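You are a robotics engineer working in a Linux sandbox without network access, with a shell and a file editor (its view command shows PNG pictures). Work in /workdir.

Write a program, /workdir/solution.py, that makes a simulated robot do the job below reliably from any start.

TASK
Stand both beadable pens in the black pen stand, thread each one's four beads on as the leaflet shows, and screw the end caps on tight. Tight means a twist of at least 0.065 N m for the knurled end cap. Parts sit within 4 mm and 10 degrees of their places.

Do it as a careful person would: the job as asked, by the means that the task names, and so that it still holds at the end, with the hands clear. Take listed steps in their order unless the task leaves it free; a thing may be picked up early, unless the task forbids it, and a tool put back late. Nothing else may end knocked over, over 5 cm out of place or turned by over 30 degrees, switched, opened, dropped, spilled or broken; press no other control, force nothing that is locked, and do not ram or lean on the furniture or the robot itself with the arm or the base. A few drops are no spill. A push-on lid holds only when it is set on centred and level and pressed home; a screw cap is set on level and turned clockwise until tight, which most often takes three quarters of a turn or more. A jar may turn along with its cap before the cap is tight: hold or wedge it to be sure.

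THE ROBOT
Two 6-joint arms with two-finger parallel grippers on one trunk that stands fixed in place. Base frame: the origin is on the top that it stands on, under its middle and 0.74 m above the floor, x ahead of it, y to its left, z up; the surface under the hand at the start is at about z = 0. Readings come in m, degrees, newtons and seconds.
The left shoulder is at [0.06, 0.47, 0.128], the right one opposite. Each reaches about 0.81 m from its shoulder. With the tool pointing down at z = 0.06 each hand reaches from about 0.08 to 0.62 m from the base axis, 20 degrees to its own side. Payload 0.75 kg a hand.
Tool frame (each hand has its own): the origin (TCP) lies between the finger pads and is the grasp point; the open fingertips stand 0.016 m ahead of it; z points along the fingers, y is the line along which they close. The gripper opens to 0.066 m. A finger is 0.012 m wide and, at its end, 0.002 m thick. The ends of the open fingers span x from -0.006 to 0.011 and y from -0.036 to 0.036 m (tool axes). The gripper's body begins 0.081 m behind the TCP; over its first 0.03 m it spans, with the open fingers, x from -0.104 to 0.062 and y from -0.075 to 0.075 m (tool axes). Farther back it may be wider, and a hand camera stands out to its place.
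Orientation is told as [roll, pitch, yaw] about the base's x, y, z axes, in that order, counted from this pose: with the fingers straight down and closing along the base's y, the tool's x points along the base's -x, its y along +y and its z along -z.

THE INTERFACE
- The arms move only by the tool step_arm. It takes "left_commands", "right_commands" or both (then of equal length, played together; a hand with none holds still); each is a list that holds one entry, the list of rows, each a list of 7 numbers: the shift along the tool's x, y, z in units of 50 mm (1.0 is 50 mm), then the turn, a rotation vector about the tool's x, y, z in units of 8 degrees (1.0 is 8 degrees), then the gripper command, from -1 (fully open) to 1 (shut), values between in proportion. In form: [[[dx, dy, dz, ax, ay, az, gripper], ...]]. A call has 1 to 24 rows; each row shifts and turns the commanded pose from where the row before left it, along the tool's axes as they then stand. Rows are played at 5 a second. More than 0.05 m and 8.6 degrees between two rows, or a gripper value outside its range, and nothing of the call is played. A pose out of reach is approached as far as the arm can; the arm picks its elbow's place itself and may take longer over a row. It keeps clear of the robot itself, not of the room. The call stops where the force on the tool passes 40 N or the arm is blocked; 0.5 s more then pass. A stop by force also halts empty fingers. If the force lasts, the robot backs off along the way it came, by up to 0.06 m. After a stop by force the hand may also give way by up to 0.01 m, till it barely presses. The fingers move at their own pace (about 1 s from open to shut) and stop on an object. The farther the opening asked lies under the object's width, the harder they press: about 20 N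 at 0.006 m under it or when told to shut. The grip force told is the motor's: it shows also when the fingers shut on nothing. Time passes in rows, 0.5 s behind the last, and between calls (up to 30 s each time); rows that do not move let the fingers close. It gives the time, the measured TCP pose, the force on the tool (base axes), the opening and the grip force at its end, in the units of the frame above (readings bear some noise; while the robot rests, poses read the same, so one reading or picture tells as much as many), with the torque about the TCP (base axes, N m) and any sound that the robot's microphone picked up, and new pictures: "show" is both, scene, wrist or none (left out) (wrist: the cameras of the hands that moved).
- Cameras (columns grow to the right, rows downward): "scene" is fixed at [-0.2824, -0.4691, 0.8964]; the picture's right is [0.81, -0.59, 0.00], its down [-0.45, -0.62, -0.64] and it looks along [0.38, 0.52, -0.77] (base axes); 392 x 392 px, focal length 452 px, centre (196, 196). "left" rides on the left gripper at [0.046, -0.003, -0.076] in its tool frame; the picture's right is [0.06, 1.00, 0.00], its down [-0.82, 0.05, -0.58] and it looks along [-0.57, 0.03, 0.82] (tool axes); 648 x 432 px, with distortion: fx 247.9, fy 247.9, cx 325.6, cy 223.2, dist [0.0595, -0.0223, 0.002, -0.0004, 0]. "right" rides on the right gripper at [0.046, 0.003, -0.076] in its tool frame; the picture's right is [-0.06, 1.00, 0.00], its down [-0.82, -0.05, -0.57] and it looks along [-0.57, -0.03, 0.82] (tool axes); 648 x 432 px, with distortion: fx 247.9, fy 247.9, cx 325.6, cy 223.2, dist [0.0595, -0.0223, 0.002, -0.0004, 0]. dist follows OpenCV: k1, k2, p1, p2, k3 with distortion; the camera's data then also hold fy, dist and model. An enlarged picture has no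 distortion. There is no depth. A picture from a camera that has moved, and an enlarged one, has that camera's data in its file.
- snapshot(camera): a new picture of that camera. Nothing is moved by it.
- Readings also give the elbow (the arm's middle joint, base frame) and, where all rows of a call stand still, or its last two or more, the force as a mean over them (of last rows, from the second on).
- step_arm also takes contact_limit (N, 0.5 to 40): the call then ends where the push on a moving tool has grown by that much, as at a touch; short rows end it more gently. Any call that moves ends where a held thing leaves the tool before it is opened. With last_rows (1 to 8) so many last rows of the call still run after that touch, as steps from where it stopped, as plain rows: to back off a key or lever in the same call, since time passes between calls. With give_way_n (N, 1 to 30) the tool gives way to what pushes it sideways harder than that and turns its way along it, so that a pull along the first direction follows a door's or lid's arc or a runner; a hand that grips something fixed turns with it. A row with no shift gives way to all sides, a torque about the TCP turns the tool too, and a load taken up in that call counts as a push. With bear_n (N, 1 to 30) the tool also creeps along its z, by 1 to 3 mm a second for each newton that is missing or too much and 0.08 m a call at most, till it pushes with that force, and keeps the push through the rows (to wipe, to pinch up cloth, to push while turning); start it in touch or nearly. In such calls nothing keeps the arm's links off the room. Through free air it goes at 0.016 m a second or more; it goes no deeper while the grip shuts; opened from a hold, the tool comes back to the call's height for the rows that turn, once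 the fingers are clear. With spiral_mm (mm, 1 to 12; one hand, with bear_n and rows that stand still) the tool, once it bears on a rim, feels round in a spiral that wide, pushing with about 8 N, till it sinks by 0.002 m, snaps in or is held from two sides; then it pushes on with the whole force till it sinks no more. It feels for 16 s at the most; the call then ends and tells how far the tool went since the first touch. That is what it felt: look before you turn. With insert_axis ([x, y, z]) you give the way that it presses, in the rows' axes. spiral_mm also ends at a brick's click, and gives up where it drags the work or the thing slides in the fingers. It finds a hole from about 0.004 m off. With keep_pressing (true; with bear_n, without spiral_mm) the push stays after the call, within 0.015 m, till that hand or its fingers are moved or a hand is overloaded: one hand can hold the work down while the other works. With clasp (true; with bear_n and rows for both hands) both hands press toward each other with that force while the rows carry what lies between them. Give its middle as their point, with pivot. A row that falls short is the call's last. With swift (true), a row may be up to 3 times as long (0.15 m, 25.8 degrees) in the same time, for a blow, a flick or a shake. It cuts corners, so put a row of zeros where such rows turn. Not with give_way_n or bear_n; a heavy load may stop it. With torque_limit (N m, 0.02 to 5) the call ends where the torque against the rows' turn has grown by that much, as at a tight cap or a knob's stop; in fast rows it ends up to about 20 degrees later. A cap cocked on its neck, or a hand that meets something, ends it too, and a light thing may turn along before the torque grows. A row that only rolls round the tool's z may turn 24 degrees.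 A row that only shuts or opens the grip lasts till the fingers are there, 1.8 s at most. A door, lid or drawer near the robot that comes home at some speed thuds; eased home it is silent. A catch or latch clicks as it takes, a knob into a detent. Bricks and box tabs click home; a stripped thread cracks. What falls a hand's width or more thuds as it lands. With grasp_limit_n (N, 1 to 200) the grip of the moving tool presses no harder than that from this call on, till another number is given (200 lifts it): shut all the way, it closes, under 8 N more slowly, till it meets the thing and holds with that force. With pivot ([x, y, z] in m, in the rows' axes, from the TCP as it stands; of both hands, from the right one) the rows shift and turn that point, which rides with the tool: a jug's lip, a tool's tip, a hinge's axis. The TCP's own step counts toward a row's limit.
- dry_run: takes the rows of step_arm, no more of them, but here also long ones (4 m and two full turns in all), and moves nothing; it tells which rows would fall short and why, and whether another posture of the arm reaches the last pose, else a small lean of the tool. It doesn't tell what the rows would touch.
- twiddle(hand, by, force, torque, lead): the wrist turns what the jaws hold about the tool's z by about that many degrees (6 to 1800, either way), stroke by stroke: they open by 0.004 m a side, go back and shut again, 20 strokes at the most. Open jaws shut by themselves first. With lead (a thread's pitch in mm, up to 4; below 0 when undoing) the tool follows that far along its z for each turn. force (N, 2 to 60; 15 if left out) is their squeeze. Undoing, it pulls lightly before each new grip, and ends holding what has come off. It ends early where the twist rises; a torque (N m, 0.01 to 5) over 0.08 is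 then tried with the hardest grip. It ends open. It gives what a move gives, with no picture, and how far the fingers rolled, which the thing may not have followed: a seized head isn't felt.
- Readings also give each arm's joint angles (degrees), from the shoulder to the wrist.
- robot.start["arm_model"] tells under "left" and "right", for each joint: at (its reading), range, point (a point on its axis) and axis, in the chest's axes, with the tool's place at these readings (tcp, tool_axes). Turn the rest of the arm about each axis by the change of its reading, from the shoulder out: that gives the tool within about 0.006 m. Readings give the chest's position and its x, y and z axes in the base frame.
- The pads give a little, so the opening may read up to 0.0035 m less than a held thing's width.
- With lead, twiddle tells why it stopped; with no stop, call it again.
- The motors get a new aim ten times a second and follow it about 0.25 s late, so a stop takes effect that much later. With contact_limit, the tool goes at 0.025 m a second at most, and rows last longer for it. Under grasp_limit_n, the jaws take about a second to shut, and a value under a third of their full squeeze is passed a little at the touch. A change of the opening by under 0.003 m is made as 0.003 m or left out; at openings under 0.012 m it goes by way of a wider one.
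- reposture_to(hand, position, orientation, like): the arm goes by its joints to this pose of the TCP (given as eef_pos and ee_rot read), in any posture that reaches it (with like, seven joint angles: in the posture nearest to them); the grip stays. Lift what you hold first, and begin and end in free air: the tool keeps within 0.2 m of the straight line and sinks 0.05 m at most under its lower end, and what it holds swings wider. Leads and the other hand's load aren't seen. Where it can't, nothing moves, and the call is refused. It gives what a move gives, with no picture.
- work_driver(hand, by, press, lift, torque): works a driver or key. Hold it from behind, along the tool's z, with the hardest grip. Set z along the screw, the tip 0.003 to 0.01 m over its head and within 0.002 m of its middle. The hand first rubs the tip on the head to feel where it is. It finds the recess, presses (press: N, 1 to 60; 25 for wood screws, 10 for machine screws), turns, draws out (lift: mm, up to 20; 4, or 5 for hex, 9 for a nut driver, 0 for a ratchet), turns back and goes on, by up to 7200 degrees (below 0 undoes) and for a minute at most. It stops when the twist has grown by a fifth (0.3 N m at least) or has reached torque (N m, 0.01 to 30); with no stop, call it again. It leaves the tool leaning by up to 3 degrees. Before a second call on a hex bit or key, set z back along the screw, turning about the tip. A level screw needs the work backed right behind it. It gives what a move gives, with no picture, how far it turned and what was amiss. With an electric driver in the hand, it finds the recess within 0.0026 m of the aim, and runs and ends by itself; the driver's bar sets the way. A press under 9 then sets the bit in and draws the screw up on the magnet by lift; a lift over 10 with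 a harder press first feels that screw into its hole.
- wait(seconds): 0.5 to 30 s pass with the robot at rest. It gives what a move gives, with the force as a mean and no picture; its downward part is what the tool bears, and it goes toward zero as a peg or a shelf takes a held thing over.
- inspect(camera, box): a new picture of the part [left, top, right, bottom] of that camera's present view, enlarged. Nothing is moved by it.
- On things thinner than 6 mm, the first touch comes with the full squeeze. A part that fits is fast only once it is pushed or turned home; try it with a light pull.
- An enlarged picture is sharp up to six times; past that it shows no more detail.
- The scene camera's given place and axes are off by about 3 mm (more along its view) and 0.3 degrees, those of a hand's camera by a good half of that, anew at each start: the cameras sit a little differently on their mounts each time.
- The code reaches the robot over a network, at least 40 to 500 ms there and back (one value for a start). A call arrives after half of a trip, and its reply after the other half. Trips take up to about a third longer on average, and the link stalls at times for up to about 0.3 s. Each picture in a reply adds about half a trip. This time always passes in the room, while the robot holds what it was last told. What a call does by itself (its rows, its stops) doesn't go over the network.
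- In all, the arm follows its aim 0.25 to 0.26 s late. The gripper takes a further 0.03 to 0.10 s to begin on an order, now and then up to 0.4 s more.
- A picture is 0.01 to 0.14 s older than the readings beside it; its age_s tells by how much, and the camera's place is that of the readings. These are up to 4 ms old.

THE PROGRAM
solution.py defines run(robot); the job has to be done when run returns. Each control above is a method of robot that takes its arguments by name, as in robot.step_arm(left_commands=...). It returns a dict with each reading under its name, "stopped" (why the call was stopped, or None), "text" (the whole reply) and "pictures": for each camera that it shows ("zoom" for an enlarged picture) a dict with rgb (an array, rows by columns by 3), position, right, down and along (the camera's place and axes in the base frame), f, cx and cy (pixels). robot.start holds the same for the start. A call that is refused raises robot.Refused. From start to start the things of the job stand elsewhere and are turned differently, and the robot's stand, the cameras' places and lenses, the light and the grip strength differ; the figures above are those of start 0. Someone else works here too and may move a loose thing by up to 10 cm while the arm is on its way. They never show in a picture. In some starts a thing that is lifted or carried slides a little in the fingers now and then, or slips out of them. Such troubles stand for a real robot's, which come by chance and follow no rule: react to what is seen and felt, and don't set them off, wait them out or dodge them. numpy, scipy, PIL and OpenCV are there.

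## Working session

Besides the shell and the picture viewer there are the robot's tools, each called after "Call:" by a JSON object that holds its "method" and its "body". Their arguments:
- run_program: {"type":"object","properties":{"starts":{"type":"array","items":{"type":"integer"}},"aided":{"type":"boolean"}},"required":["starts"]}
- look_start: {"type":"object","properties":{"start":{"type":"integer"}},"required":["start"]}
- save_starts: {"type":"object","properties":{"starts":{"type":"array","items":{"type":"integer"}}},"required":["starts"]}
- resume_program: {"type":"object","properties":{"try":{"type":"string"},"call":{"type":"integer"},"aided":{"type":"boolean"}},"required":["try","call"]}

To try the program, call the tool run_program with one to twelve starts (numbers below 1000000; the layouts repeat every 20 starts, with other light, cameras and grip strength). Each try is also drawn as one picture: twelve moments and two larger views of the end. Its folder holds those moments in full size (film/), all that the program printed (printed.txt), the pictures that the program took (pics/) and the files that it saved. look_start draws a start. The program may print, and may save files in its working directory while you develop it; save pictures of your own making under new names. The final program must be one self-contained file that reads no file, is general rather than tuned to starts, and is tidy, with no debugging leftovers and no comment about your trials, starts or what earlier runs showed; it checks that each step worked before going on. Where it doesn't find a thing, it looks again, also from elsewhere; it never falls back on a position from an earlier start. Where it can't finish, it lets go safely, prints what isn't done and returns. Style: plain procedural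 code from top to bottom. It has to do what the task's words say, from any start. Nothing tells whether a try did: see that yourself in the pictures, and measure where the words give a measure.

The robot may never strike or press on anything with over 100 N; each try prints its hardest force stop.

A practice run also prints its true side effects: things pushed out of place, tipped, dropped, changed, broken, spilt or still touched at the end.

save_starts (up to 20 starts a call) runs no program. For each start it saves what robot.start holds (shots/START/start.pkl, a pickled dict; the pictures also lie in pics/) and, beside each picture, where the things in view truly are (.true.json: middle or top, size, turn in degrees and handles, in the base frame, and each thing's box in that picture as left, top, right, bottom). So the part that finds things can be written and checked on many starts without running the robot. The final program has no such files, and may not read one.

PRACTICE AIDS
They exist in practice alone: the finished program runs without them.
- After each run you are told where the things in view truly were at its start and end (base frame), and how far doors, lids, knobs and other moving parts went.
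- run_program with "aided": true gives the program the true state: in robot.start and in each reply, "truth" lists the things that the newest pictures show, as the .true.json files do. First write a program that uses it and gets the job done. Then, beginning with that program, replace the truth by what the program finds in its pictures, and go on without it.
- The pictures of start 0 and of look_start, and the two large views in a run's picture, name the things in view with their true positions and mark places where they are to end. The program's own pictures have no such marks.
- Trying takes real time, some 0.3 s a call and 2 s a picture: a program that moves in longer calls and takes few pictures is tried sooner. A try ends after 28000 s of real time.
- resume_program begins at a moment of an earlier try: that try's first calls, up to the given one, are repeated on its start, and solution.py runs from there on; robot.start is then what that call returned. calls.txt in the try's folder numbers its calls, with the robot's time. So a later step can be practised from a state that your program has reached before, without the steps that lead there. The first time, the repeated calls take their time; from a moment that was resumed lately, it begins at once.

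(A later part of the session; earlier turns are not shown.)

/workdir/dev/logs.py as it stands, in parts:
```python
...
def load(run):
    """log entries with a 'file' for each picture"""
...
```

Call:
{"method": "run_program", "body": {"starts": [6,11,17,18,0,3,5,8,12,14,10], "aided": true}}

```text
start 6: the program ran to its end; ended at 970 s after 738 calls; force stops 0; side effects: none; picture: runs/035_start6/film.png
truly, at the start (base frame, m): black pen stand middle [0.221, -0.011, 0.024], turned -87.0 degrees; pink beadable pen middle [0.258, 0.185, 0.078], turned -90.0 degrees; purple round bead middle [0.116, -0.245, 0.014], turned -79.0 degrees; gold spacer bead middle [0.237, 0.222, 0.01], turned -164.0 degrees; white faceted bead middle [0.13, -0.153, 0.013], turned 34.0 degrees; red round bead middle [0.203, 0.202, 0.014], turned -21.0 degrees; teal beadable pen middle [0.258, -0.195, 0.078], turned -90.0 degrees; blue round bead middle [0.165, 0.192, 0.014], turned 94.0 degrees; yellow faceted bead middle [0.189, 0.274, 0.007], turned 106.0 degrees; green round bead middle [0.272, -0.149, 0.014], turned -35.0 degrees; knurled end cap middle [0.231, 0.094, 0.007], turned 3.0 degrees; knurled end cap middle [0.101, -0.214, 0.007], turned -178.0 degrees; beaded pens leaflet middle [0.432, -0.111, 0.133], turned -93.0 degrees; bead board middle [0.2, 0.185, 0.025], turned -90.0 degrees; bead board middle [0.2, -0.195, 0.025], turned -90.0 degrees; pink t-shirt middle [0.462, -0.461, 0.026], its own corners (two of the hem, then the upper outer ends) [[0.48, -0.468, 0.001], [0.446, -0.41, 0.001], [0.424, -0.374, 0.005], [0.529, -0.534, 0.001]], the middle of its top edge [0.461, -0.346, 0.001], 24% lying open
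truly, at the end (base frame, m): black pen stand middle [0.221, -0.011, 0.024], turned -87.0 degrees; pink beadable pen middle [0.219, 0.028, 0.076], turned -89.0 degrees; purple round bead middle [0.219, 0.028, 0.089], turned 50.0 degrees; gold spacer bead middle [0.219, 0.028, 0.101], turned -154.0 degrees; white faceted bead middle [0.219, 0.028, 0.112], turned -99.0 degrees; red round bead middle [0.219, 0.029, 0.127], turned -30.0 degrees; teal beadable pen middle [0.224, -0.051, 0.076], turned -91.0 degrees; green round bead middle [0.224, -0.052, 0.127], turned 127.0 degrees; knurled end cap middle [0.219, 0.028, 0.142], turned -3.0 degrees; knurled end cap middle [0.224, -0.051, 0.142], turned -134.0 degrees; pink t-shirt middle [0.462, -0.461, 0.026], its own corners (two of the hem, then the upper outer ends) [[0.48, -0.468, 0.001], [0.446, -0.41, 0.001], [0.424, -0.374, 0.005], [0.529, -0.534, 0.001]], the middle of its top edge [0.461, -0.346, 0.001], 24% lying open; bead board middle [0.2, -0.196, 0.025], turned -90.0 degrees; bead board middle [0.204, 0.185, 0.025], turned -90.0 degrees
Both pens are beaded and their caps are tight.

start 11: the program ran to its end; ended at 1121 s after 813 calls; force stops 0; side effects: none; picture: runs/035_start11/film.png
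truly, at the start (base frame, m): black pen stand middle [0.214, -0.047, 0.024], turned -88.0 degrees; pink beadable pen middle [0.258, 0.135, 0.078], turned -90.0 degrees; purple round bead middle [0.194, -0.209, 0.014], turned -49.0 degrees; gold spacer bead middle [0.289, 0.108, 0.01], turned 5.0 degrees; white faceted bead middle [0.178, -0.247, 0.013], turned -147.0 degrees; red round bead middle [0.152, 0.186, 0.014], turned -138.0 degrees; teal beadable pen middle [0.258, -0.245, 0.078], turned -90.0 degrees; blue round bead middle [0.101, 0.12, 0.008], turned 11.0 degrees; yellow faceted bead middle [0.231, 0.098, 0.013], turned -58.0 degrees; silver spacer bead middle [0.297, -0.272, 0.004], turned -167.0 degrees; green round bead middle [0.15, -0.208, 0.014], turned 51.0 degrees; knurled end cap middle [0.193, 0.175, 0.013], turned -105.0 degrees; knurled end cap middle [0.14, -0.297, 0.013], turned -90.0 degrees; bead board middle [0.2, -0.245, 0.025], turned -90.0 degrees; folded teal t-shirt middle [0.397, 0.828, 0.031], turned -90.0 degrees; folded purple t-shirt middle [0.404, 0.829, 0.01], turned -91.0 degrees
truly, at the end (base frame, m): black pen stand middle [0.214, -0.047, 0.024], turned -88.0 degrees; pink beadable pen middle [0.213, -0.007, 0.076], turned -1.0 degrees; purple round bead middle [0.213, -0.008, 0.089], turned -9.0 degrees; gold spacer bead middle [0.213, -0.008, 0.101], turned 124.0 degrees; white faceted bead middle [0.213, -0.008, 0.112], turned 5.0 degrees; red round bead middle [0.213, -0.008, 0.127], turned -14.0 degrees; teal beadable pen middle [0.215, -0.087, 0.076], turned -90.0 degrees; knurled end cap middle [0.213, -0.007, 0.142], turned 78.0 degrees; knurled end cap middle [0.215, -0.087, 0.142], turned -145.0 degrees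; pink t-shirt middle [0.462, -0.511, 0.026], its own corners (two of the hem, then the upper outer ends) [[0.48, -0.518, 0.001], [0.446, -0.46, 0.001], [0.424, -0.424, 0.005], [0.529, -0.584, 0.001]], the middle of its top edge [0.461, -0.396, 0.001], 24% lying open; bead board middle [0.196, -0.247, 0.025], turned -90.0 degrees
Both pens are beaded and their caps are tight.

start 17: the program ran to its end; ended at 1028 s after 747 calls; force stops 0; side effects: none; picture: runs/035_start17/film.png
truly, at the start (base frame, m): black pen stand middle [0.232, 0.002, 0.024], turned -76.0 degrees; pink beadable pen middle [0.258, 0.185, 0.078], turned -90.0 degrees; purple round bead middle [0.25, -0.244, 0.014], turned 176.0 degrees; gold spacer bead middle [0.219, 0.106, 0.01], turned -77.0 degrees; white faceted bead middle [0.177, -0.26, 0.013], turned -25.0 degrees; red round bead middle [0.33, 0.118, 0.008], turned -10.0 degrees; teal beadable pen middle [0.258, -0.195, 0.078], turned -90.0 degrees; blue round bead middle [0.175, 0.203, 0.014], turned 89.0 degrees; yellow faceted bead middle [0.283, 0.274, 0.007], turned -19.0 degrees; silver spacer bead middle [0.199, -0.223, 0.01], turned 47.0 degrees; green round bead middle [0.253, -0.145, 0.014], turned 37.0 degrees; knurled end cap middle [0.092, -0.251, 0.007], turned 91.0 degrees; bead board middle [0.2, -0.195, 0.025], turned -90.0 degrees; pink t-shirt middle [0.462, -0.461, 0.026], its own corners (two of the hem, then the upper outer ends) [[0.48, -0.468, 0.001], [0.446, -0.41, 0.001], [0.424, -0.374, 0.005], [0.529, -0.534, 0.001]], the middle of its top edge [0.462, -0.346, 0.001], 24% lying open; beaded pens leaflet middle [0.475, -0.067, 0.133], turned -102.0 degrees; bead board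 middle [0.2, 0.185, 0.025], turned -90.0 degrees
truly, at the end (base frame, m): black pen stand middle [0.232, 0.002, 0.024], turned -76.0 degrees; pink beadable pen middle [0.223, 0.041, 0.076], turned -171.0 degrees; purple round bead middle [0.223, 0.041, 0.089], turned -28.0 degrees; gold spacer bead middle [0.223, 0.04, 0.101], turned 71.0 degrees; white faceted bead middle [0.223, 0.04, 0.112], turned 117.0 degrees; red round bead middle [0.223, 0.04, 0.127], turned -19.0 degrees; teal beadable pen middle [0.241, -0.037, 0.076], turned -165.0 degrees; blue round bead middle [0.242, -0.038, 0.089], turned -43.0 degrees; yellow faceted bead middle [0.242, -0.038, 0.104], turned 172.0 degrees; green round bead middle [0.242, -0.038, 0.127], turned -161.0 degrees; knurled end cap middle [0.241, -0.037, 0.142], turned 36.0 degrees; knurled end cap middle [0.223, 0.041, 0.142], turned -19.0 degrees; pink t-shirt middle [0.462, -0.461, 0.026], its own corners (two of the hem, then the upper outer ends) [[0.48, -0.468, 0.001], [0.446, -0.41, 0.001], [0.424, -0.374, 0.005], [0.529, -0.534, 0.001]], the middle of its top edge [0.462, -0.346, 0.001], 24% lying open; bead board middle [0.199, -0.197, 0.025], turned -91.0 degrees; bead board middle [0.199, 0.186, 0.025], turned -90.0 degrees
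Both pens are beaded and their caps are tight.

start 18: the program ran to its end; ended at 1362 s after 976 calls; force stops 0; side effects: none; picture: runs/035_start18/film.png
truly, at the start (base frame, m): black pen stand middle [0.128, -0.018, 0.024], turned -81.0 degrees; pink beadable pen middle [0.158, 0.185, 0.078], turned -90.0 degrees; red round bead middle [0.169, 0.063, 0.008], turned -164.0 degrees; teal beadable pen middle [0.158, -0.195, 0.078], turned -90.0 degrees; blue round bead middle [0.084, 0.277, 0.008], turned -135.0 degrees; yellow faceted bead middle [0.037, 0.227, 0.013], turned -27.0 degrees; pink t-shirt middle [0.362, -0.461, 0.026], its own corners (two of the hem, then the upper outer ends) [[0.38, -0.468, 0.001], [0.346, -0.41, 0.001], [0.324, -0.374, 0.005], [0.429, -0.534, 0.001]], the middle of its top edge [0.361, -0.346, 0.001], 24% lying open; bead board middle [0.1, -0.195, 0.025], turned -90.0 degrees; beaded pens leaflet middle [0.349, 0.098, 0.133], turned -89.0 degrees
truly, at the end (base frame, m): black pen stand middle [0.128, -0.018, 0.024], turned -81.0 degrees; pink beadable pen middle [0.122, 0.021, 0.076], turned -173.0 degrees; purple round bead middle [0.122, 0.021, 0.089], turned 154.0 degrees; gold spacer bead middle [0.122, 0.022, 0.101], turned -168.0 degrees; white faceted bead middle [0.122, 0.021, 0.112], turned -124.0 degrees; red round bead middle [0.122, 0.021, 0.127], turned 58.0 degrees; teal beadable pen middle [0.134, -0.058, 0.076], turned -85.0 degrees; knurled end cap middle [0.122, 0.021, 0.142], turned 147.0 degrees; pink t-shirt middle [0.362, -0.461, 0.026], its own corners (two of the hem, then the upper outer ends) [[0.38, -0.468, 0.001], [0.346, -0.41, 0.001], [0.324, -0.374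, 0.005], [0.429, -0.534, 0.001]], the middle of its top edge [0.361, -0.346, 0.001], 24% lying open; bead board middle [0.101, -0.199, 0.025], turned -91.0 degrees; bead board middle [0.098, 0.196, 0.025], turned -88.0 degrees; beaded pens leaflet middle [0.349, 0.098, 0.133], turned -89.0 degrees
Both pens are beaded and their caps are tight.

start 0: the program ran to its end; ended at 1192 s after 752 calls; force stops 0; side effects: none; picture: runs/035_start0/film.png
truly, at the start (base frame, m): black pen stand middle [0.121, 0.001, 0.024], turned -95.0 degrees; pink beadable pen middle [0.158, 0.185, 0.078], turned -90.0 degrees; purple round bead middle [0.113, -0.216, 0.014], turned -174.0 degrees; white faceted bead middle [0.182, -0.121, 0.013], turned -64.0 degrees; red round bead middle [0.123, 0.206, 0.014], turned 73.0 degrees; teal beadable pen middle [0.158, -0.195, 0.078], turned -90.0 degrees; blue round bead middle [0.168, 0.274, 0.008], turned -170.0 degrees; yellow faceted bead middle [0.076, 0.253, 0.013], turned 33.0 degrees; silver spacer bead middle [0.121, -0.258, 0.01], turned -110.0 degrees; green round bead middle [0.0, -0.159, 0.008], turned -26.0 degrees; knurled end cap middle [0.014, -0.26, 0.013], turned 138.0 degrees; pink t-shirt middle [0.362, -0.461, 0.026], its own corners (two of the hem, then the upper outer ends) [[0.38, -0.468, 0.001], [0.346, -0.41, 0.001], [0.324, -0.374, 0.005], [0.429, -0.534, 0.001]], the middle of its top edge [0.362, -0.346, 0.001], 24% lying open; bead board middle [0.1, -0.195, 0.025], turned -90.0 degrees; bead board middle [0.1, 0.185, 0.025], turned -90.0 degrees
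truly, at the end (base frame, m): black pen stand middle [0.122, 0.001, 0.024], turned -95.0 degrees; pink beadable pen middle [0.125, 0.041, 0.076], turned 174.0 degrees; purple round bead middle [0.125, 0.04, 0.089], turned -83.0 degrees; gold spacer bead middle [0.125, 0.04, 0.101], turned -73.0 degrees; white faceted bead middle [0.125, 0.04, 0.112], turned -25.0 degrees; red round bead middle [0.125, 0.04, 0.127], turned 10.0 degrees; teal beadable pen middle [0.118, -0.039, 0.076], turned -96.0 degrees; yellow faceted bead middle [0.118, -0.04, 0.104], turned -51.0 degrees; green round bead middle [0.118, -0.039, 0.127], turned 62.0 degrees; knurled end cap middle [0.118, -0.039, 0.142], turned -170.0 degrees; knurled end cap middle [0.125, 0.041, 0.142], turned -74.0 degrees; pink t-shirt middle [0.362, -0.461, 0.026], its own corners (two of the hem, then the upper outer ends) [[0.38, -0.468, 0.001], [0.346, -0.41, 0.001], [0.324, -0.374, 0.005], [0.429, -0.534, 0.001]], the middle of its top edge [0.362, -0.346, 0.001], 24% lying open; bead board middle [0.1, -0.195, 0.025], turned -90.0 degrees; bead board middle [0.1, 0.185, 0.025], turned -90.0 degrees
Both pens are beaded and their caps are tight.

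start 3: the program ran to its end; ended at 1111 s after 687 calls; force stops 0; side effects: none; picture: runs/035_start3/film.png
truly, at the start (base frame, m): black pen stand middle [0.157, -0.042, 0.024], turned -101.0 degrees; pink beadable pen middle [0.208, 0.135, 0.078], turned -90.0 degrees; purple round bead middle [0.15, -0.222, 0.014], turned 45.0 degrees; white faceted bead middle [0.142, -0.317, 0.013], turned 165.0 degrees; teal beadable pen middle [0.208, -0.245, 0.078], turned -90.0 degrees; blue round bead middle [0.104, 0.102, 0.014], turned 31.0 degrees; yellow faceted bead middle [0.227, 0.078, 0.013], turned 121.0 degrees; silver spacer bead middle [0.234, -0.178, 0.01], turned -80.0 degrees; green round bead middle [0.035, -0.191, 0.008], turned -115.0 degrees; knurled end cap middle [0.176, 0.081, 0.013], turned 149.0 degrees; knurled end cap middle [0.137, -0.263, 0.013], turned 96.0 degrees; pink t-shirt middle [0.413, -0.511, 0.026], its own corners (two of the hem, then the upper outer ends) [[0.43, -0.518, 0.001], [0.396, -0.46, 0.001], [0.374, -0.424, 0.006], [0.479, -0.584, 0.001]], the middle of its top edge [0.412, -0.396, 0.005], 24% lying open; beaded pens leaflet middle [0.397, -0.183, 0.133], turned -98.0 degrees; folded teal t-shirt middle [0.346, 0.828, 0.031], turned -89.0 degrees; folded purple t-shirt middle [0.353, 0.829, 0.01], turned -91.0 degrees; bead board middle [0.15, -0.245, 0.025], turned -90.0 degrees
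truly, at the end (base frame, m): black pen stand middle [0.157, -0.042, 0.024], turned -101.0 degrees; pink beadable pen middle [0.164, -0.003, 0.076], turned -11.0 degrees; purple round bead middle [0.164, -0.002, 0.089], turned 123.0 degrees; gold spacer bead middle [0.164, -0.002, 0.101], turned 88.0 degrees; white faceted bead middle [0.164, -0.002, 0.112], turned -41.0 degrees; red round bead middle [0.164, -0.002, 0.127], turned 134.0 degrees; teal beadable pen middle [0.15, -0.081, 0.076], turned -14.0 degrees; blue round bead middle [0.15, -0.081, 0.089], turned -2.0 degrees; green round bead middle [0.15, -0.082, 0.127], turned -142.0 degrees; knurled end cap middle [0.15, -0.081, 0.142], turned -33.0 degrees; knurled end cap middle [0.164, -0.003, 0.142], turned 44.0 degrees; pink t-shirt middle [0.413, -0.511, 0.026], its own corners (two of the hem, then the upper outer ends) [[0.43, -0.518, 0.001], [0.396, -0.46, 0.001], [0.374, -0.424, 0.006], [0.479, -0.584, 0.001]], the middle of its top edge [0.412, -0.396, 0.005], 24% lying open; bead board middle [0.15, -0.247, 0.025], turned -90.0 degrees; beaded pens leaflet middle [0.397, -0.183, 0.133], turned -98.0 degrees
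Both pens are beaded and their caps are tight.

start 5: the program ran to its end; ended at 1154 s after 760 calls; force stops 0; side effects: none; picture: runs/035_start5/film.png
truly, at the start (base frame, m): black pen stand middle [0.227, -0.051, 0.024], turned -76.0 degrees; pink beadable pen middle [0.258, 0.135, 0.078], turned -90.0 degrees; purple round bead middle [0.204, -0.292, 0.014], turned 116.0 degrees; gold spacer bead middle [0.28, 0.057, 0.01], turned 148.0 degrees; white faceted bead middle [0.145, -0.273, 0.013], turned -112.0 degrees; red round bead middle [0.246, 0.194, 0.014], turned 43.0 degrees; teal beadable pen middle [0.258, -0.245, 0.078], turned -90.0 degrees; blue round bead middle [0.172, 0.178, 0.014], turned 59.0 degrees; yellow faceted bead middle [0.191, 0.246, 0.007], turned -112.0 degrees; silver spacer bead middle [0.152, -0.199, 0.01], turned 115.0 degrees; green round bead middle [0.252, -0.313, 0.014], turned 28.0 degrees; knurled end cap middle [0.301, 0.113, 0.007], turned -87.0 degrees; knurled end cap middle [0.091, -0.27, 0.007], turned 77.0 degrees; bead board middle [0.2, -0.245, 0.025], turned -90.0 degrees; pink t-shirt middle [0.462, -0.511, 0.026], its own corners (two of the hem, then the upper outer ends) [[0.48, -0.518, 0.001], [0.446, -0.46, 0.001], [0.424, -0.424, 0.005], [0.529, -0.584, 0.001]], the middle of its top edge [0.462, -0.396, 0.001], 24% lying open; beaded pens leaflet middle [0.454, -0.147, 0.133], turned -97.0 degrees
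truly, at the end (base frame, m): black pen stand middle [0.227, -0.051, 0.024], turned -76.0 degrees; pink beadable pen middle [0.218, -0.013, 0.076], turned -171.0 degrees; purple round bead middle [0.218, -0.012, 0.089], turned 115.0 degrees; gold spacer bead middle [0.218, -0.013, 0.101], turned 159.0 degrees; white faceted bead middle [0.218, -0.013, 0.112], turned -99.0 degrees; red round bead middle [0.218, -0.013, 0.127], turned -114.0 degrees; teal beadable pen middle [0.237, -0.09, 0.076], turned -78.0 degrees; blue round bead middle [0.236, -0.09, 0.089], turned -8.0 degrees; yellow faceted bead middle [0.236, -0.09, 0.104], turned 35.0 degrees; green round bead middle [0.236, -0.09, 0.127], turned 30.0 degrees; knurled end cap middle [0.218, -0.013, 0.142], turned 115.0 degrees; knurled end cap middle [0.237, -0.09, 0.142], turned -143.0 degrees; pink t-shirt middle [0.462, -0.511, 0.026], its own corners (two of the hem, then the upper outer ends) [[0.48, -0.518, 0.001], [0.446, -0.46, 0.001], [0.424, -0.424, 0.005], [0.529, -0.584, 0.001]], the middle of its top edge [0.462, -0.396, 0.001], 24% lying open; bead board middle [0.2, -0.246, 0.025], turned -90.0 degrees; beaded pens leaflet middle [0.454, -0.147, 0.133], turned -97.0 degrees
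Both pens are beaded and their caps are tight.

start 8: the program ran to its end; ended at 1063 s after 780 calls; force stops 0; side effects: none; picture: runs/035_start8/film.png
truly, at the start (base frame, m): black pen stand middle [0.222, -0.006, 0.024], turned -87.0 degrees; pink beadable pen middle [0.258, 0.185, 0.078], turned -90.0 degrees; purple round bead middle [0.257, -0.087, 0.008], turned -147.0 degrees; gold spacer bead middle [0.277, 0.263, 0.01], turned 100.0 degrees; white faceted bead middle [0.219, -0.284, 0.007], turned 44.0 degrees; red round bead middle [0.117, 0.225, 0.014], turned 61.0 degrees; teal beadable pen middle [0.258, -0.195, 0.078], turned -90.0 degrees; blue round bead middle [0.216, 0.279, 0.008], turned -40.0 degrees; yellow faceted bead middle [0.227, 0.152, 0.013], turned 170.0 degrees; silver spacer bead middle [0.273, -0.268, 0.01], turned -44.0 degrees; green round bead middle [0.19, -0.222, 0.014], turned 112.0 degrees; knurled end cap middle [0.248, 0.097, 0.007], turned -18.0 degrees; knurled end cap middle [0.144, -0.217, 0.013], turned -96.0 degrees; beaded pens leaflet middle [0.46, 0.044, 0.133], turned -79.0 degrees; bead board middle [0.2, 0.185, 0.025], turned -90.0 degrees; bead board middle [0.2, -0.195, 0.025], turned -90.0 degrees
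truly, at the end (base frame, m): black pen stand middle [0.222, -0.006, 0.024], turned -87.0 degrees; pink beadable pen middle [0.22, 0.034, 0.076], turned 178.0 degrees; purple round bead middle [0.221, 0.034, 0.089], turned -31.0 degrees; gold spacer bead middle [0.221, 0.034, 0.101], turned 65.0 degrees; white faceted bead middle [0.221, 0.033, 0.112], turned -161.0 degrees; red round bead middle [0.221, 0.034, 0.127], turned 68.0 degrees; teal beadable pen middle [0.224, -0.046, 0.076], turned -88.0 degrees; blue round bead middle [0.223, -0.046, 0.089], turned 20.0 degrees; yellow faceted bead middle [0.223, -0.046, 0.104], turned 20.0 degrees; silver spacer bead middle [0.223, -0.046, 0.115], turned 117.0 degrees; knurled end cap middle [0.224, -0.046, 0.142], turned -84.0 degrees; knurled end cap middle [0.22, 0.034, 0.142], turned 44.0 degrees; pink t-shirt middle [0.462, -0.461, 0.026], its own corners (two of the hem, then the upper outer ends) [[0.48, -0.468, 0.001], [0.446, -0.41, 0.001], [0.424, -0.374, 0.005], [0.529, -0.534, 0.001]], the middle of its top edge [0.461, -0.346, 0.001], 24% lying open; bead board middle [0.198, -0.195, 0.025], turned -90.0 degrees; bead board middle [0.199, 0.186, 0.025], turned -90.0 degrees
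Both pens are beaded and their caps are tight.

start 12: the program ran to its end; ended at 898 s after 700 calls; force stops 0; side effects: none; picture: runs/035_start12/film.png
truly, at the start (base frame, m): black pen stand middle [0.215, -0.001, 0.024], turned -94.0 degrees; pink beadable pen middle [0.258, 0.185, 0.078], turned -90.0 degrees; purple round bead middle [0.174, -0.143, 0.014], turned -94.0 degrees; gold spacer bead middle [0.238, 0.1, 0.007], turned -120.0 degrees; white faceted bead middle [0.285, -0.288, 0.008], turned -124.0 degrees; red round bead middle [0.211, 0.221, 0.014], turned 124.0 degrees; teal beadable pen middle [0.258, -0.195, 0.078], turned -90.0 degrees; blue round bead middle [0.283, 0.119, 0.014], turned 177.0 degrees; yellow faceted bead middle [0.248, 0.145, 0.013], turned 157.0 degrees; silver spacer bead middle [0.282, -0.152, 0.01], turned -10.0 degrees; green round bead middle [0.168, -0.192, 0.014], turned -176.0 degrees; knurled end cap middle [0.298, 0.192, 0.007], turned 147.0 degrees; beaded pens leaflet middle [0.476, 0.054, 0.133], turned -95.0 degrees; bead board middle [0.2, 0.185, 0.025], turned -90.0 degrees; bead board middle [0.2, -0.195, 0.025], turned -90.0 degrees; pink t-shirt middle [0.462, -0.461, 0.026], its own corners (two of the hem, then the upper outer ends) [[0.48, -0.468, 0.001], [0.446, -0.41, 0.001], [0.424, -0.374, 0.005], [0.529, -0.534, 0.001]], the middle of its top edge [0.461, -0.346, 0.001], 24% lying open
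truly, at the end (base frame, m): black pen stand middle [0.214, -0.001, 0.024], turned -94.0 degrees; pink beadable pen middle [0.218, 0.039, 0.076], turned 172.0 degrees; purple round bead middle [0.217, 0.04, 0.089], turned 40.0 degrees; gold spacer bead middle [0.217, 0.04, 0.101], turned -6.0 degrees; white faceted bead middle [0.217, 0.039, 0.112], turned 40.0 degrees; red round bead middle [0.217, 0.039, 0.127], turned -15.0 degrees; teal beadable pen middle [0.211, -0.041, 0.076], turned -98.0 degrees; blue round bead middle [0.211, -0.041, 0.089], turned -173.0 degrees; yellow faceted bead middle [0.211, -0.041, 0.104], turned 20.0 degrees; silver spacer bead middle [0.211, -0.041, 0.115], turned 146.0 degrees; green round bead middle [0.211, -0.041, 0.127], turned 160.0 degrees; knurled end cap middle [0.218, 0.039, 0.142], turned 31.0 degrees; knurled end cap middle [0.211, -0.041, 0.142], turned 81.0 degrees; pink t-shirt middle [0.462, -0.461, 0.026], its own corners (two of the hem, then the upper outer ends) [[0.48, -0.468, 0.001], [0.446, -0.41, 0.001], [0.424, -0.374, 0.005], [0.529, -0.534, 0.001]], the middle of its top edge [0.461, -0.346, 0.001], 24% lying open; bead board middle [0.2, -0.195, 0.025], turned -90.0 degrees; bead board middle [0.199, 0.186, 0.025], turned -89.0 degrees
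Both pens are beaded and their caps are tight.

start 14: the program ran to its end; ended at 844 s after 710 calls; force stops 0; side effects: none; picture: runs/035_start14/film.png
truly, at the start (base frame, m): black pen stand middle [0.256, -0.022, 0.024], turned -105.0 degrees; pink beadable pen middle [0.258, 0.185, 0.078], turned -90.0 degrees; purple round bead middle [0.283, -0.148, 0.014], turned -36.0 degrees; gold spacer bead middle [0.111, 0.271, 0.007], turned -147.0 degrees; white faceted bead middle [0.092, -0.174, 0.008], turned -145.0 degrees; red round bead middle [0.195, 0.289, 0.008], turned 145.0 degrees; teal beadable pen middle [0.258, -0.195, 0.078], turned -90.0 degrees; blue round bead middle [0.221, 0.218, 0.014], turned 47.0 degrees; yellow faceted bead middle [0.3, 0.274, 0.007], turned 13.0 degrees; silver spacer bead middle [0.252, -0.27, 0.01], turned 42.0 degrees; green round bead middle [0.215, -0.219, 0.014], turned -58.0 degrees; knurled end cap middle [0.267, 0.144, 0.013], turned -159.0 degrees; knurled end cap middle [0.14, -0.247, 0.013], turned -90.0 degrees; beaded pens leaflet middle [0.455, -0.001, 0.133], turned -78.0 degrees; pink t-shirt middle [0.462, -0.461, 0.026], its own corners (two of the hem, then the upper outer ends) [[0.48, -0.468, 0.001], [0.446, -0.41, 0.001], [0.424, -0.374, 0.005], [0.529, -0.534, 0.001]], the middle of its top edge [0.461, -0.346, 0.001], 24% lying open; bead board middle [0.2, 0.185, 0.025], turned -90.0 degrees
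truly, at the end (base frame, m): black pen stand middle [0.256, -0.022, 0.024], turned -105.0 degrees; pink beadable pen middle [0.266, 0.017, 0.076], turned 162.0 degrees; purple round bead middle [0.266, 0.017, 0.089], turned 127.0 degrees; gold spacer bead middle [0.266, 0.016, 0.101], turned 126.0 degrees; white faceted bead middle [0.267, 0.017, 0.112], turned 72.0 degrees; red round bead middle [0.267, 0.017, 0.127], turned -151.0 degrees; teal beadable pen middle [0.246, -0.061, 0.076], turned -108.0 degrees; blue round bead middle [0.246, -0.061, 0.089], turned -86.0 degrees; yellow faceted bead middle [0.246, -0.06, 0.104], turned 6.0 degrees; silver spacer bead middle [0.246, -0.06, 0.115], turned -178.0 degrees; green round bead middle [0.246, -0.061, 0.127], turned -52.0 degrees; knurled end cap middle [0.266, 0.017, 0.142], turned 11.0 degrees; knurled end cap middle [0.246, -0.061, 0.142], turned -134.0 degrees; pink t-shirt middle [0.462, -0.461, 0.026], its own corners (two of the hem, then the upper outer ends) [[0.48, -0.468, 0.001], [0.446, -0.41, 0.001], [0.424, -0.374, 0.005], [0.529, -0.534, 0.001]], the middle of its top edge [0.461, -0.346, 0.001], 24% lying open; bead board middle [0.201, -0.196, 0.025], turned -90.0 degrees; bead board middle [0.2, 0.185, 0.025], turned -90.0 degrees
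Both pens are beaded and their caps are tight.

start 10: the program ran to its end; ended at 1074 s after 719 calls; force stops 0; side effects: none; picture: runs/035_start10/film.png
truly, at the start (base frame, m): black pen stand middle [0.246, -0.069, 0.024], turned 112.0 degrees; pink beadable pen middle [0.258, 0.135, 0.078], turned -90.0 degrees; purple round bead middle [0.303, -0.279, 0.008], turned 24.0 degrees; white faceted bead middle [0.127, -0.218, 0.013], turned 93.0 degrees; red round bead middle [0.234, 0.094, 0.014], turned 177.0 degrees; teal beadable pen middle [0.258, -0.245, 0.078], turned -90.0 degrees; blue round bead middle [0.173, 0.045, 0.008], turned -6.0 degrees; yellow faceted bead middle [0.193, 0.103, 0.013], turned -158.0 degrees; silver spacer bead middle [0.138, -0.277, 0.01], turned 1.0 degrees; green round bead middle [0.221, -0.187, 0.014], turned 179.0 degrees; knurled end cap middle [0.289, 0.122, 0.013], turned -172.0 degrees; knurled end cap middle [0.122, -0.337, 0.007], turned 179.0 degrees; pink t-shirt middle [0.462, -0.511, 0.026], its own corners (two of the hem, then the upper outer ends) [[0.48, -0.518, 0.001], [0.446, -0.46, 0.001], [0.424, -0.424, 0.005], [0.529, -0.584, 0.001]], the middle of its top edge [0.461, -0.396, 0.001], 24% lying open; bead board middle [0.2, -0.245, 0.025], turned -90.0 degrees; beaded pens leaflet middle [0.443, -0.163, 0.133], turned -90.0 degrees; folded teal t-shirt middle [0.397, 0.828, 0.031], turned -90.0 degrees
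truly, at the end (base frame, m): black pen stand middle [0.246, -0.069, 0.024], turned 112.0 degrees; pink beadable pen middle [0.231, -0.033, 0.076], turned -158.0 degrees; purple round bead middle [0.231, -0.033, 0.089], turned -132.0 degrees; white faceted bead middle [0.121, -0.218, 0.013], turned 93.0 degrees; teal beadable pen middle [0.261, -0.107, 0.076], turned -158.0 degrees; blue round bead middle [0.262, -0.106, 0.089], turned -49.0 degrees; yellow faceted bead middle [0.254, 0.021, 0.057], turned -164.0 degrees; silver spacer bead middle [0.132, -0.277, 0.01], turned 1.0 degrees; green round bead middle [0.216, -0.186, 0.014], turned 179.0 degrees; knurled end cap middle [0.281, 0.157, 0.007], turned -60.0 degrees; knurled end cap middle [0.122, -0.337, 0.007], turned 179.0 degrees; pink t-shirt middle [0.462, -0.511, 0.026], its own corners (two of the hem, then the upper outer ends) [[0.48, -0.518, 0.001], [0.446, -0.46, 0.001], [0.424, -0.424, 0.005], [0.529, -0.584, 0.001]], the middle of its top edge [0.461, -0.396, 0.001], 24% lying open; bead board middle [0.193, -0.244, 0.025], turned -90.0 degrees; beaded pens leaflet middle [0.443, -0.163, 0.133], turned -90.0 degrees
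Not done: the job stopped at the step 'yellow' for the teal pen.
```

```bash
cd /workdir/dev; python3 show.py 035_start10 step,grasp,closed,lift,board,mount,lost,examined | sed -n '/step yellow/,$p' | head -50
```

```text
437 c224 t327 step yellow teal
445 c228 t335 board left moved (0.1 2.5 -0.2) turned [-0.1  0.2  0. ] share 1.00 score 1.00
446 c228 t335 examined yellow (192.0 103.7 13.9) t0/az-90 hole 1.00
447 c228 t335 grasp yellow cost 0.60 right (191.8 104.8 25.3) yaw105 p-10 open 32
464 c237 t353 closed yellow False w17.4 (3.4 -0.0 8.8) lean-10 skew4
466 c238 t353 board left moved (-0.3 1.4 0.6) turned [-0.4  0.1  1.1] share 0.90 score 1.00
469 c240 t355 board left moved (1.2 0.7 2.7) turned [ 0.  -0.6  0.6] share 0.23 score 1.00
470 c240 t355 lift (192.0 106.2 0.9) None
482 c248 t370 board left moved (2.2 1.8 -1.3) turned [ 0.  -0.1  0.3] share 0.16 score 1.00
483 c248 t370 examined yellow (193.2 104.2 14.2) t0/az-90 hole 1.00
484 c248 t370 grasp yellow cost 0.71 right (196.6 100.8 24.5) yaw-45 p10 open 32
503 c258 t390 closed yellow False w17.1 (2.7 -0.9 11.4) lean12 skew-3
505 c259 t390 board left moved (-1.5 0.2 -3.6) turned [0.2 0.6 1.4] share 0.34 score 1.00
508 c261 t391 board left moved (4.1 -0.8 1.2) turned [-0.   0.6 -1.4] share 0.29 score 1.00
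509 c261 t391 lift None None
515 c263 t392 mount yellow right yaw60 p12 holds True
517 t396 STOP step_arm stopped in row 9 (right hand): the held thing left the tool; the commanded pose is now the measured one
519 c264 t396 mount yellow right None holds False
521 c264 t396 LOST yellow (276.9 -9.7 142.8)
558 c286 t434 board right moved (1.9 -0.2 0.0) turned [-0.  -0.1 -0.2] share 0.61 score 1.00
559 c286 t434 examined silver (134.3 -275.9 11.1) t50/az159 hole 0.91
570 c292 t446 board right moved (-0.2 -2.1 -1.4) turned [-0.3  0.5 -0. ] share 0.40 score 1.00
571 c292 t446 examined cap (119.6 -334.7 10.1) t91/az-90 hole -1.26
575 c294 t450 board left moved (2.8 -0.0 0.9) turned [-0.  -0.1  0. ] share 0.16 score 0.33
615 c315 t483 board right moved (-3.9 0.0 -0.9) turned [ 0.   0.1 -0.1] share 0.82 score 0.11
643 c330 t512 board right moved (-4.8 -0.4 1.2) turned [-0.2  0.2  0.3] share 0.96 score 0.35
671 c344 t530 board left moved (0.0 -3.5 -0.2) turned [-0.  -0.  -0.5] share 0.11 score 0.26
711 c366 t558 board left moved (0.0 -1.2 -1.7) turned [-0.2 -0.3 -0.2] share 0.15 score 1.00
712 c366 t558 examined cap (279.2 156.5 7.2) t0/az-90 hole -1.82
716 c368 t561 board left moved (57.8 -67.4 3.8) turned [ -0.1   0.2 -20. ] share 0.62 score 0.42
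751 c386 t591 board right moved (0.0 -0.3 -0.0) turned [ 0. -0. -0.] share 1.00 score 0.28
767 c394 t603 board left moved (0.7 -1.4 1.7) turned [-0.5  0.2  0.1] share 0.66 score 0.32
783 c402 t616 board left moved (-0.4 4.2 -0.5) turned [-0.1 -0.2 -0.9] share 0.42 score 0.30
829 c426 t656 board left moved (-0.0 0.3 0.2) turned [-0. -0.  0.] share 0.09 score 0.18
853 c438 t668 board right moved (-0.2 -0.2 0.2) turned [-0.  -0.1  0.1] share 1.00 score 0.57
900 c462 t702 board right moved (0.9 0.8 0.5) turned [-0.3  0.1 -0.1] share 0.95 score 1.00
901 c462 t702 examined white (121.4 -216.3 14.9) t0/az-90 hole 1.00
907 c465 t709 board left moved (0.4 1.4 2.9) turned [ 0.1 -0.1 -0. ] share 0.50 score 0.31
937 c480 t728 board left moved (-1.6 1.2 0.4) turned [ 0.2 -0.2  0. ] share 0.27 score 0.35
965 c494 t747 board right moved (-1.3 -0.8 0.4) turned [-0.1  0.2  0. ] share 1.00 score 0.25
991 c507 t772 board left moved (1.1 -0.4 0.5) turned [ 0.   0.1 -0. ] share 0.11 score 0.20
1010 c517 t794 board right moved (0.6 1.0 0.1) turned [-0.1 -0.1 -0.1] share 1.00 score 0.40
1036 c530 t806 board right moved (-0.1 -0.5 0.4) turned [-0.1 -0.2  0.1] share 0.99 score 0.85
1058 c541 t822 board left moved (-0.8 -1.3 1.0) turned [ 0.  -0.4 -0.4] share 0.16 score 0.20
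1068 c546 t829 board left moved (1.8 2.2 0.2) turned [ 0.   0.  -0.1] share 0.07 score 0.14
1074 c549 t835 board right moved (0.4 -0.8 -0.1) turned [ 0.   0.2 -0. ] share 0.99 score 0.46
1086 c555 t843 board left moved (2.0 -0.7 0.8) turned [0.  0.1 0. ] share 0.35 score 0.10
1110 c568 t871 board left moved (0.0 0.0 0.0) turned [0. 0. 0.] share 0.00 score 0.12
1116 c571 t879 board right moved (0.0 0.0 0.0) turned [0. 0. 0.] share 0.00 score 0.14
1124 c575 t886 board right moved (0.1 0.7 0.4) turned [-0.   0.  -0.1] share 1.00 score 0.25
```

```bash
cd /workdir/dev; cat > brief.py <<'EOF'
"""brief.py RUN...: one line per step, letters for the events"""
from logs import *
import sys
for run in sys.argv[1:]:
    L=load(run); out=[]; 
    for i,e in enumerate(L):
        if e[0]=='note':
            n=e[1]; k=n[0]
            if k=='step': out.append(' %s@%d:'%(n[1][:3],i))
            elif not out: continue
            elif k=='grasp': out.append('G' if n[3] else 'g')
            elif k=='closed': out.append('x' if n[2] else 'c%d'%(n[3]*1000) if not .0105<n[3]<.0178 else '')
            elif k=='mount': out.append('M' if n[3] is not None else '')
            elif k=='set down': out.append('S')
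            elif k=='lift': out.append('^' if n[1] is not None and n[2] is not None and n[2][2]<n[1][2]+.006 else '?' if n[1] is None else '!')
            elif k=='board' and n[5]!=1: out.append('v')
            elif k=='way' and (n[1]>.004): out.append('w')
            elif k=='grip cap': out.append('t')
        elif e[2] and e[2].get('stopped'): out.append('[%s]'%('slip' if 'left the tool' in e[2]['stopped'] else e[2]['stopped'][-60:]))
    print(run,'cpu %.0f'%L[-1][3],''.join(out))
EOF
python3 brief.py 035_start{6,11,17,18,0,3,5,8,12,14,10}
```

```text
035_start6 cpu 59  pin@129:GM tea@196:GM blu@266:GM pur@344:GM yel@415:GM gol@489:GM sil@563:GSGM whi@691:G^M gre@780:GM red@854:G^M cap@934:GMtttt cap@1158:vGSGMtttt
035_start11 cpu 100  pin@132:GM tea@205:GM blu@272:GM pur@352:GvGM yel@482:GM gol@554:GM sil@626:vvvvvvvvGM whi@921:GM gre@984:GM red@1054:G^M cap@1137:GG^Mtttt cap@1380:G^Mtttt
035_start17 cpu 68  pin@127:GM tea@198:GM blu@271:GMM pur@381:GM yel@461:GM gol@533:GM sil@625:G^M whi@709:GM gre@785:GM red@865:GM cap@939:GMtttt cap@1172:GSvGMtttt
035_start18 cpu 234  pin@133:GM tea@206:GM blu@284:GSvGS[slip]SSvGSwwvGwwwwwGMw pur@630:GM yel@708:G^M gol@797:GM sil@878:GM whi@957:GM gre@1023:GM red@1097:GM cap@1195:GMtttt cap@1436:GSvGSvGSGMtttt
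035_start0 cpu 53  pin@129:GM tea@201:GM blu@275:GM pur@346:GM yel@419:GM gol@490:GM sil@569:GM whi@645:GM gre@716:GM red@804:GM cap@877:GMMMttttt cap@1195:GMMtttt
035_start3 cpu 50  pin@135:GM tea@202:GM blu@277:GM pur@357:G^M yel@435:GM gol@517:GM sil@592:GM whi@666:GM gre@733:GM red@807:GM cap@881:GMtttt cap@1104:G^Mtttt
035_start5 cpu 67  pin@133:GM tea@215:GM blu@283:GM pur@362:GM yel@435:GM gol@518:GM sil@604:G^M whi@688:GM gre@760:GM red@829:GM cap@928:GMtttt cap@1147:vvvGSGMtttt
035_start8 cpu 64  pin@127:GM tea@194:GM blu@261:GM pur@332:vvGM yel@457:GM gol@534:GM sil@616:GM whi@688:GM gre@755:G^M red@834:GM cap@913:GMMtttt cap@1205:GM[slip]vGMtttt
035_start12 cpu 57  pin@128:GM tea@193:GM blu@262:GM pur@330:GM yel@410:GM gol@482:GM sil@559:GM whi@635:GM gre@713:GM red@781:GM cap@850:GMtttt cap@1074:vGSGMtttt
035_start14 cpu 51  pin@130:GM tea@200:GM blu@279:GM pur@364:GM yel@445:GM gol@524:GM sil@597:GM whi@688:GM gre@772:GM red@841:GM cap@910:G^Mtttt cap@1141:vGMtttt
035_start10 cpu 201  pin@130:GM tea@198:GM blu@268:GM pur@343:GxGM yel@437:G!G?M[slip]vvvvvvvvvvvvvvvvvvvvvvvvvvvvvvvvvvvvvvvv
```

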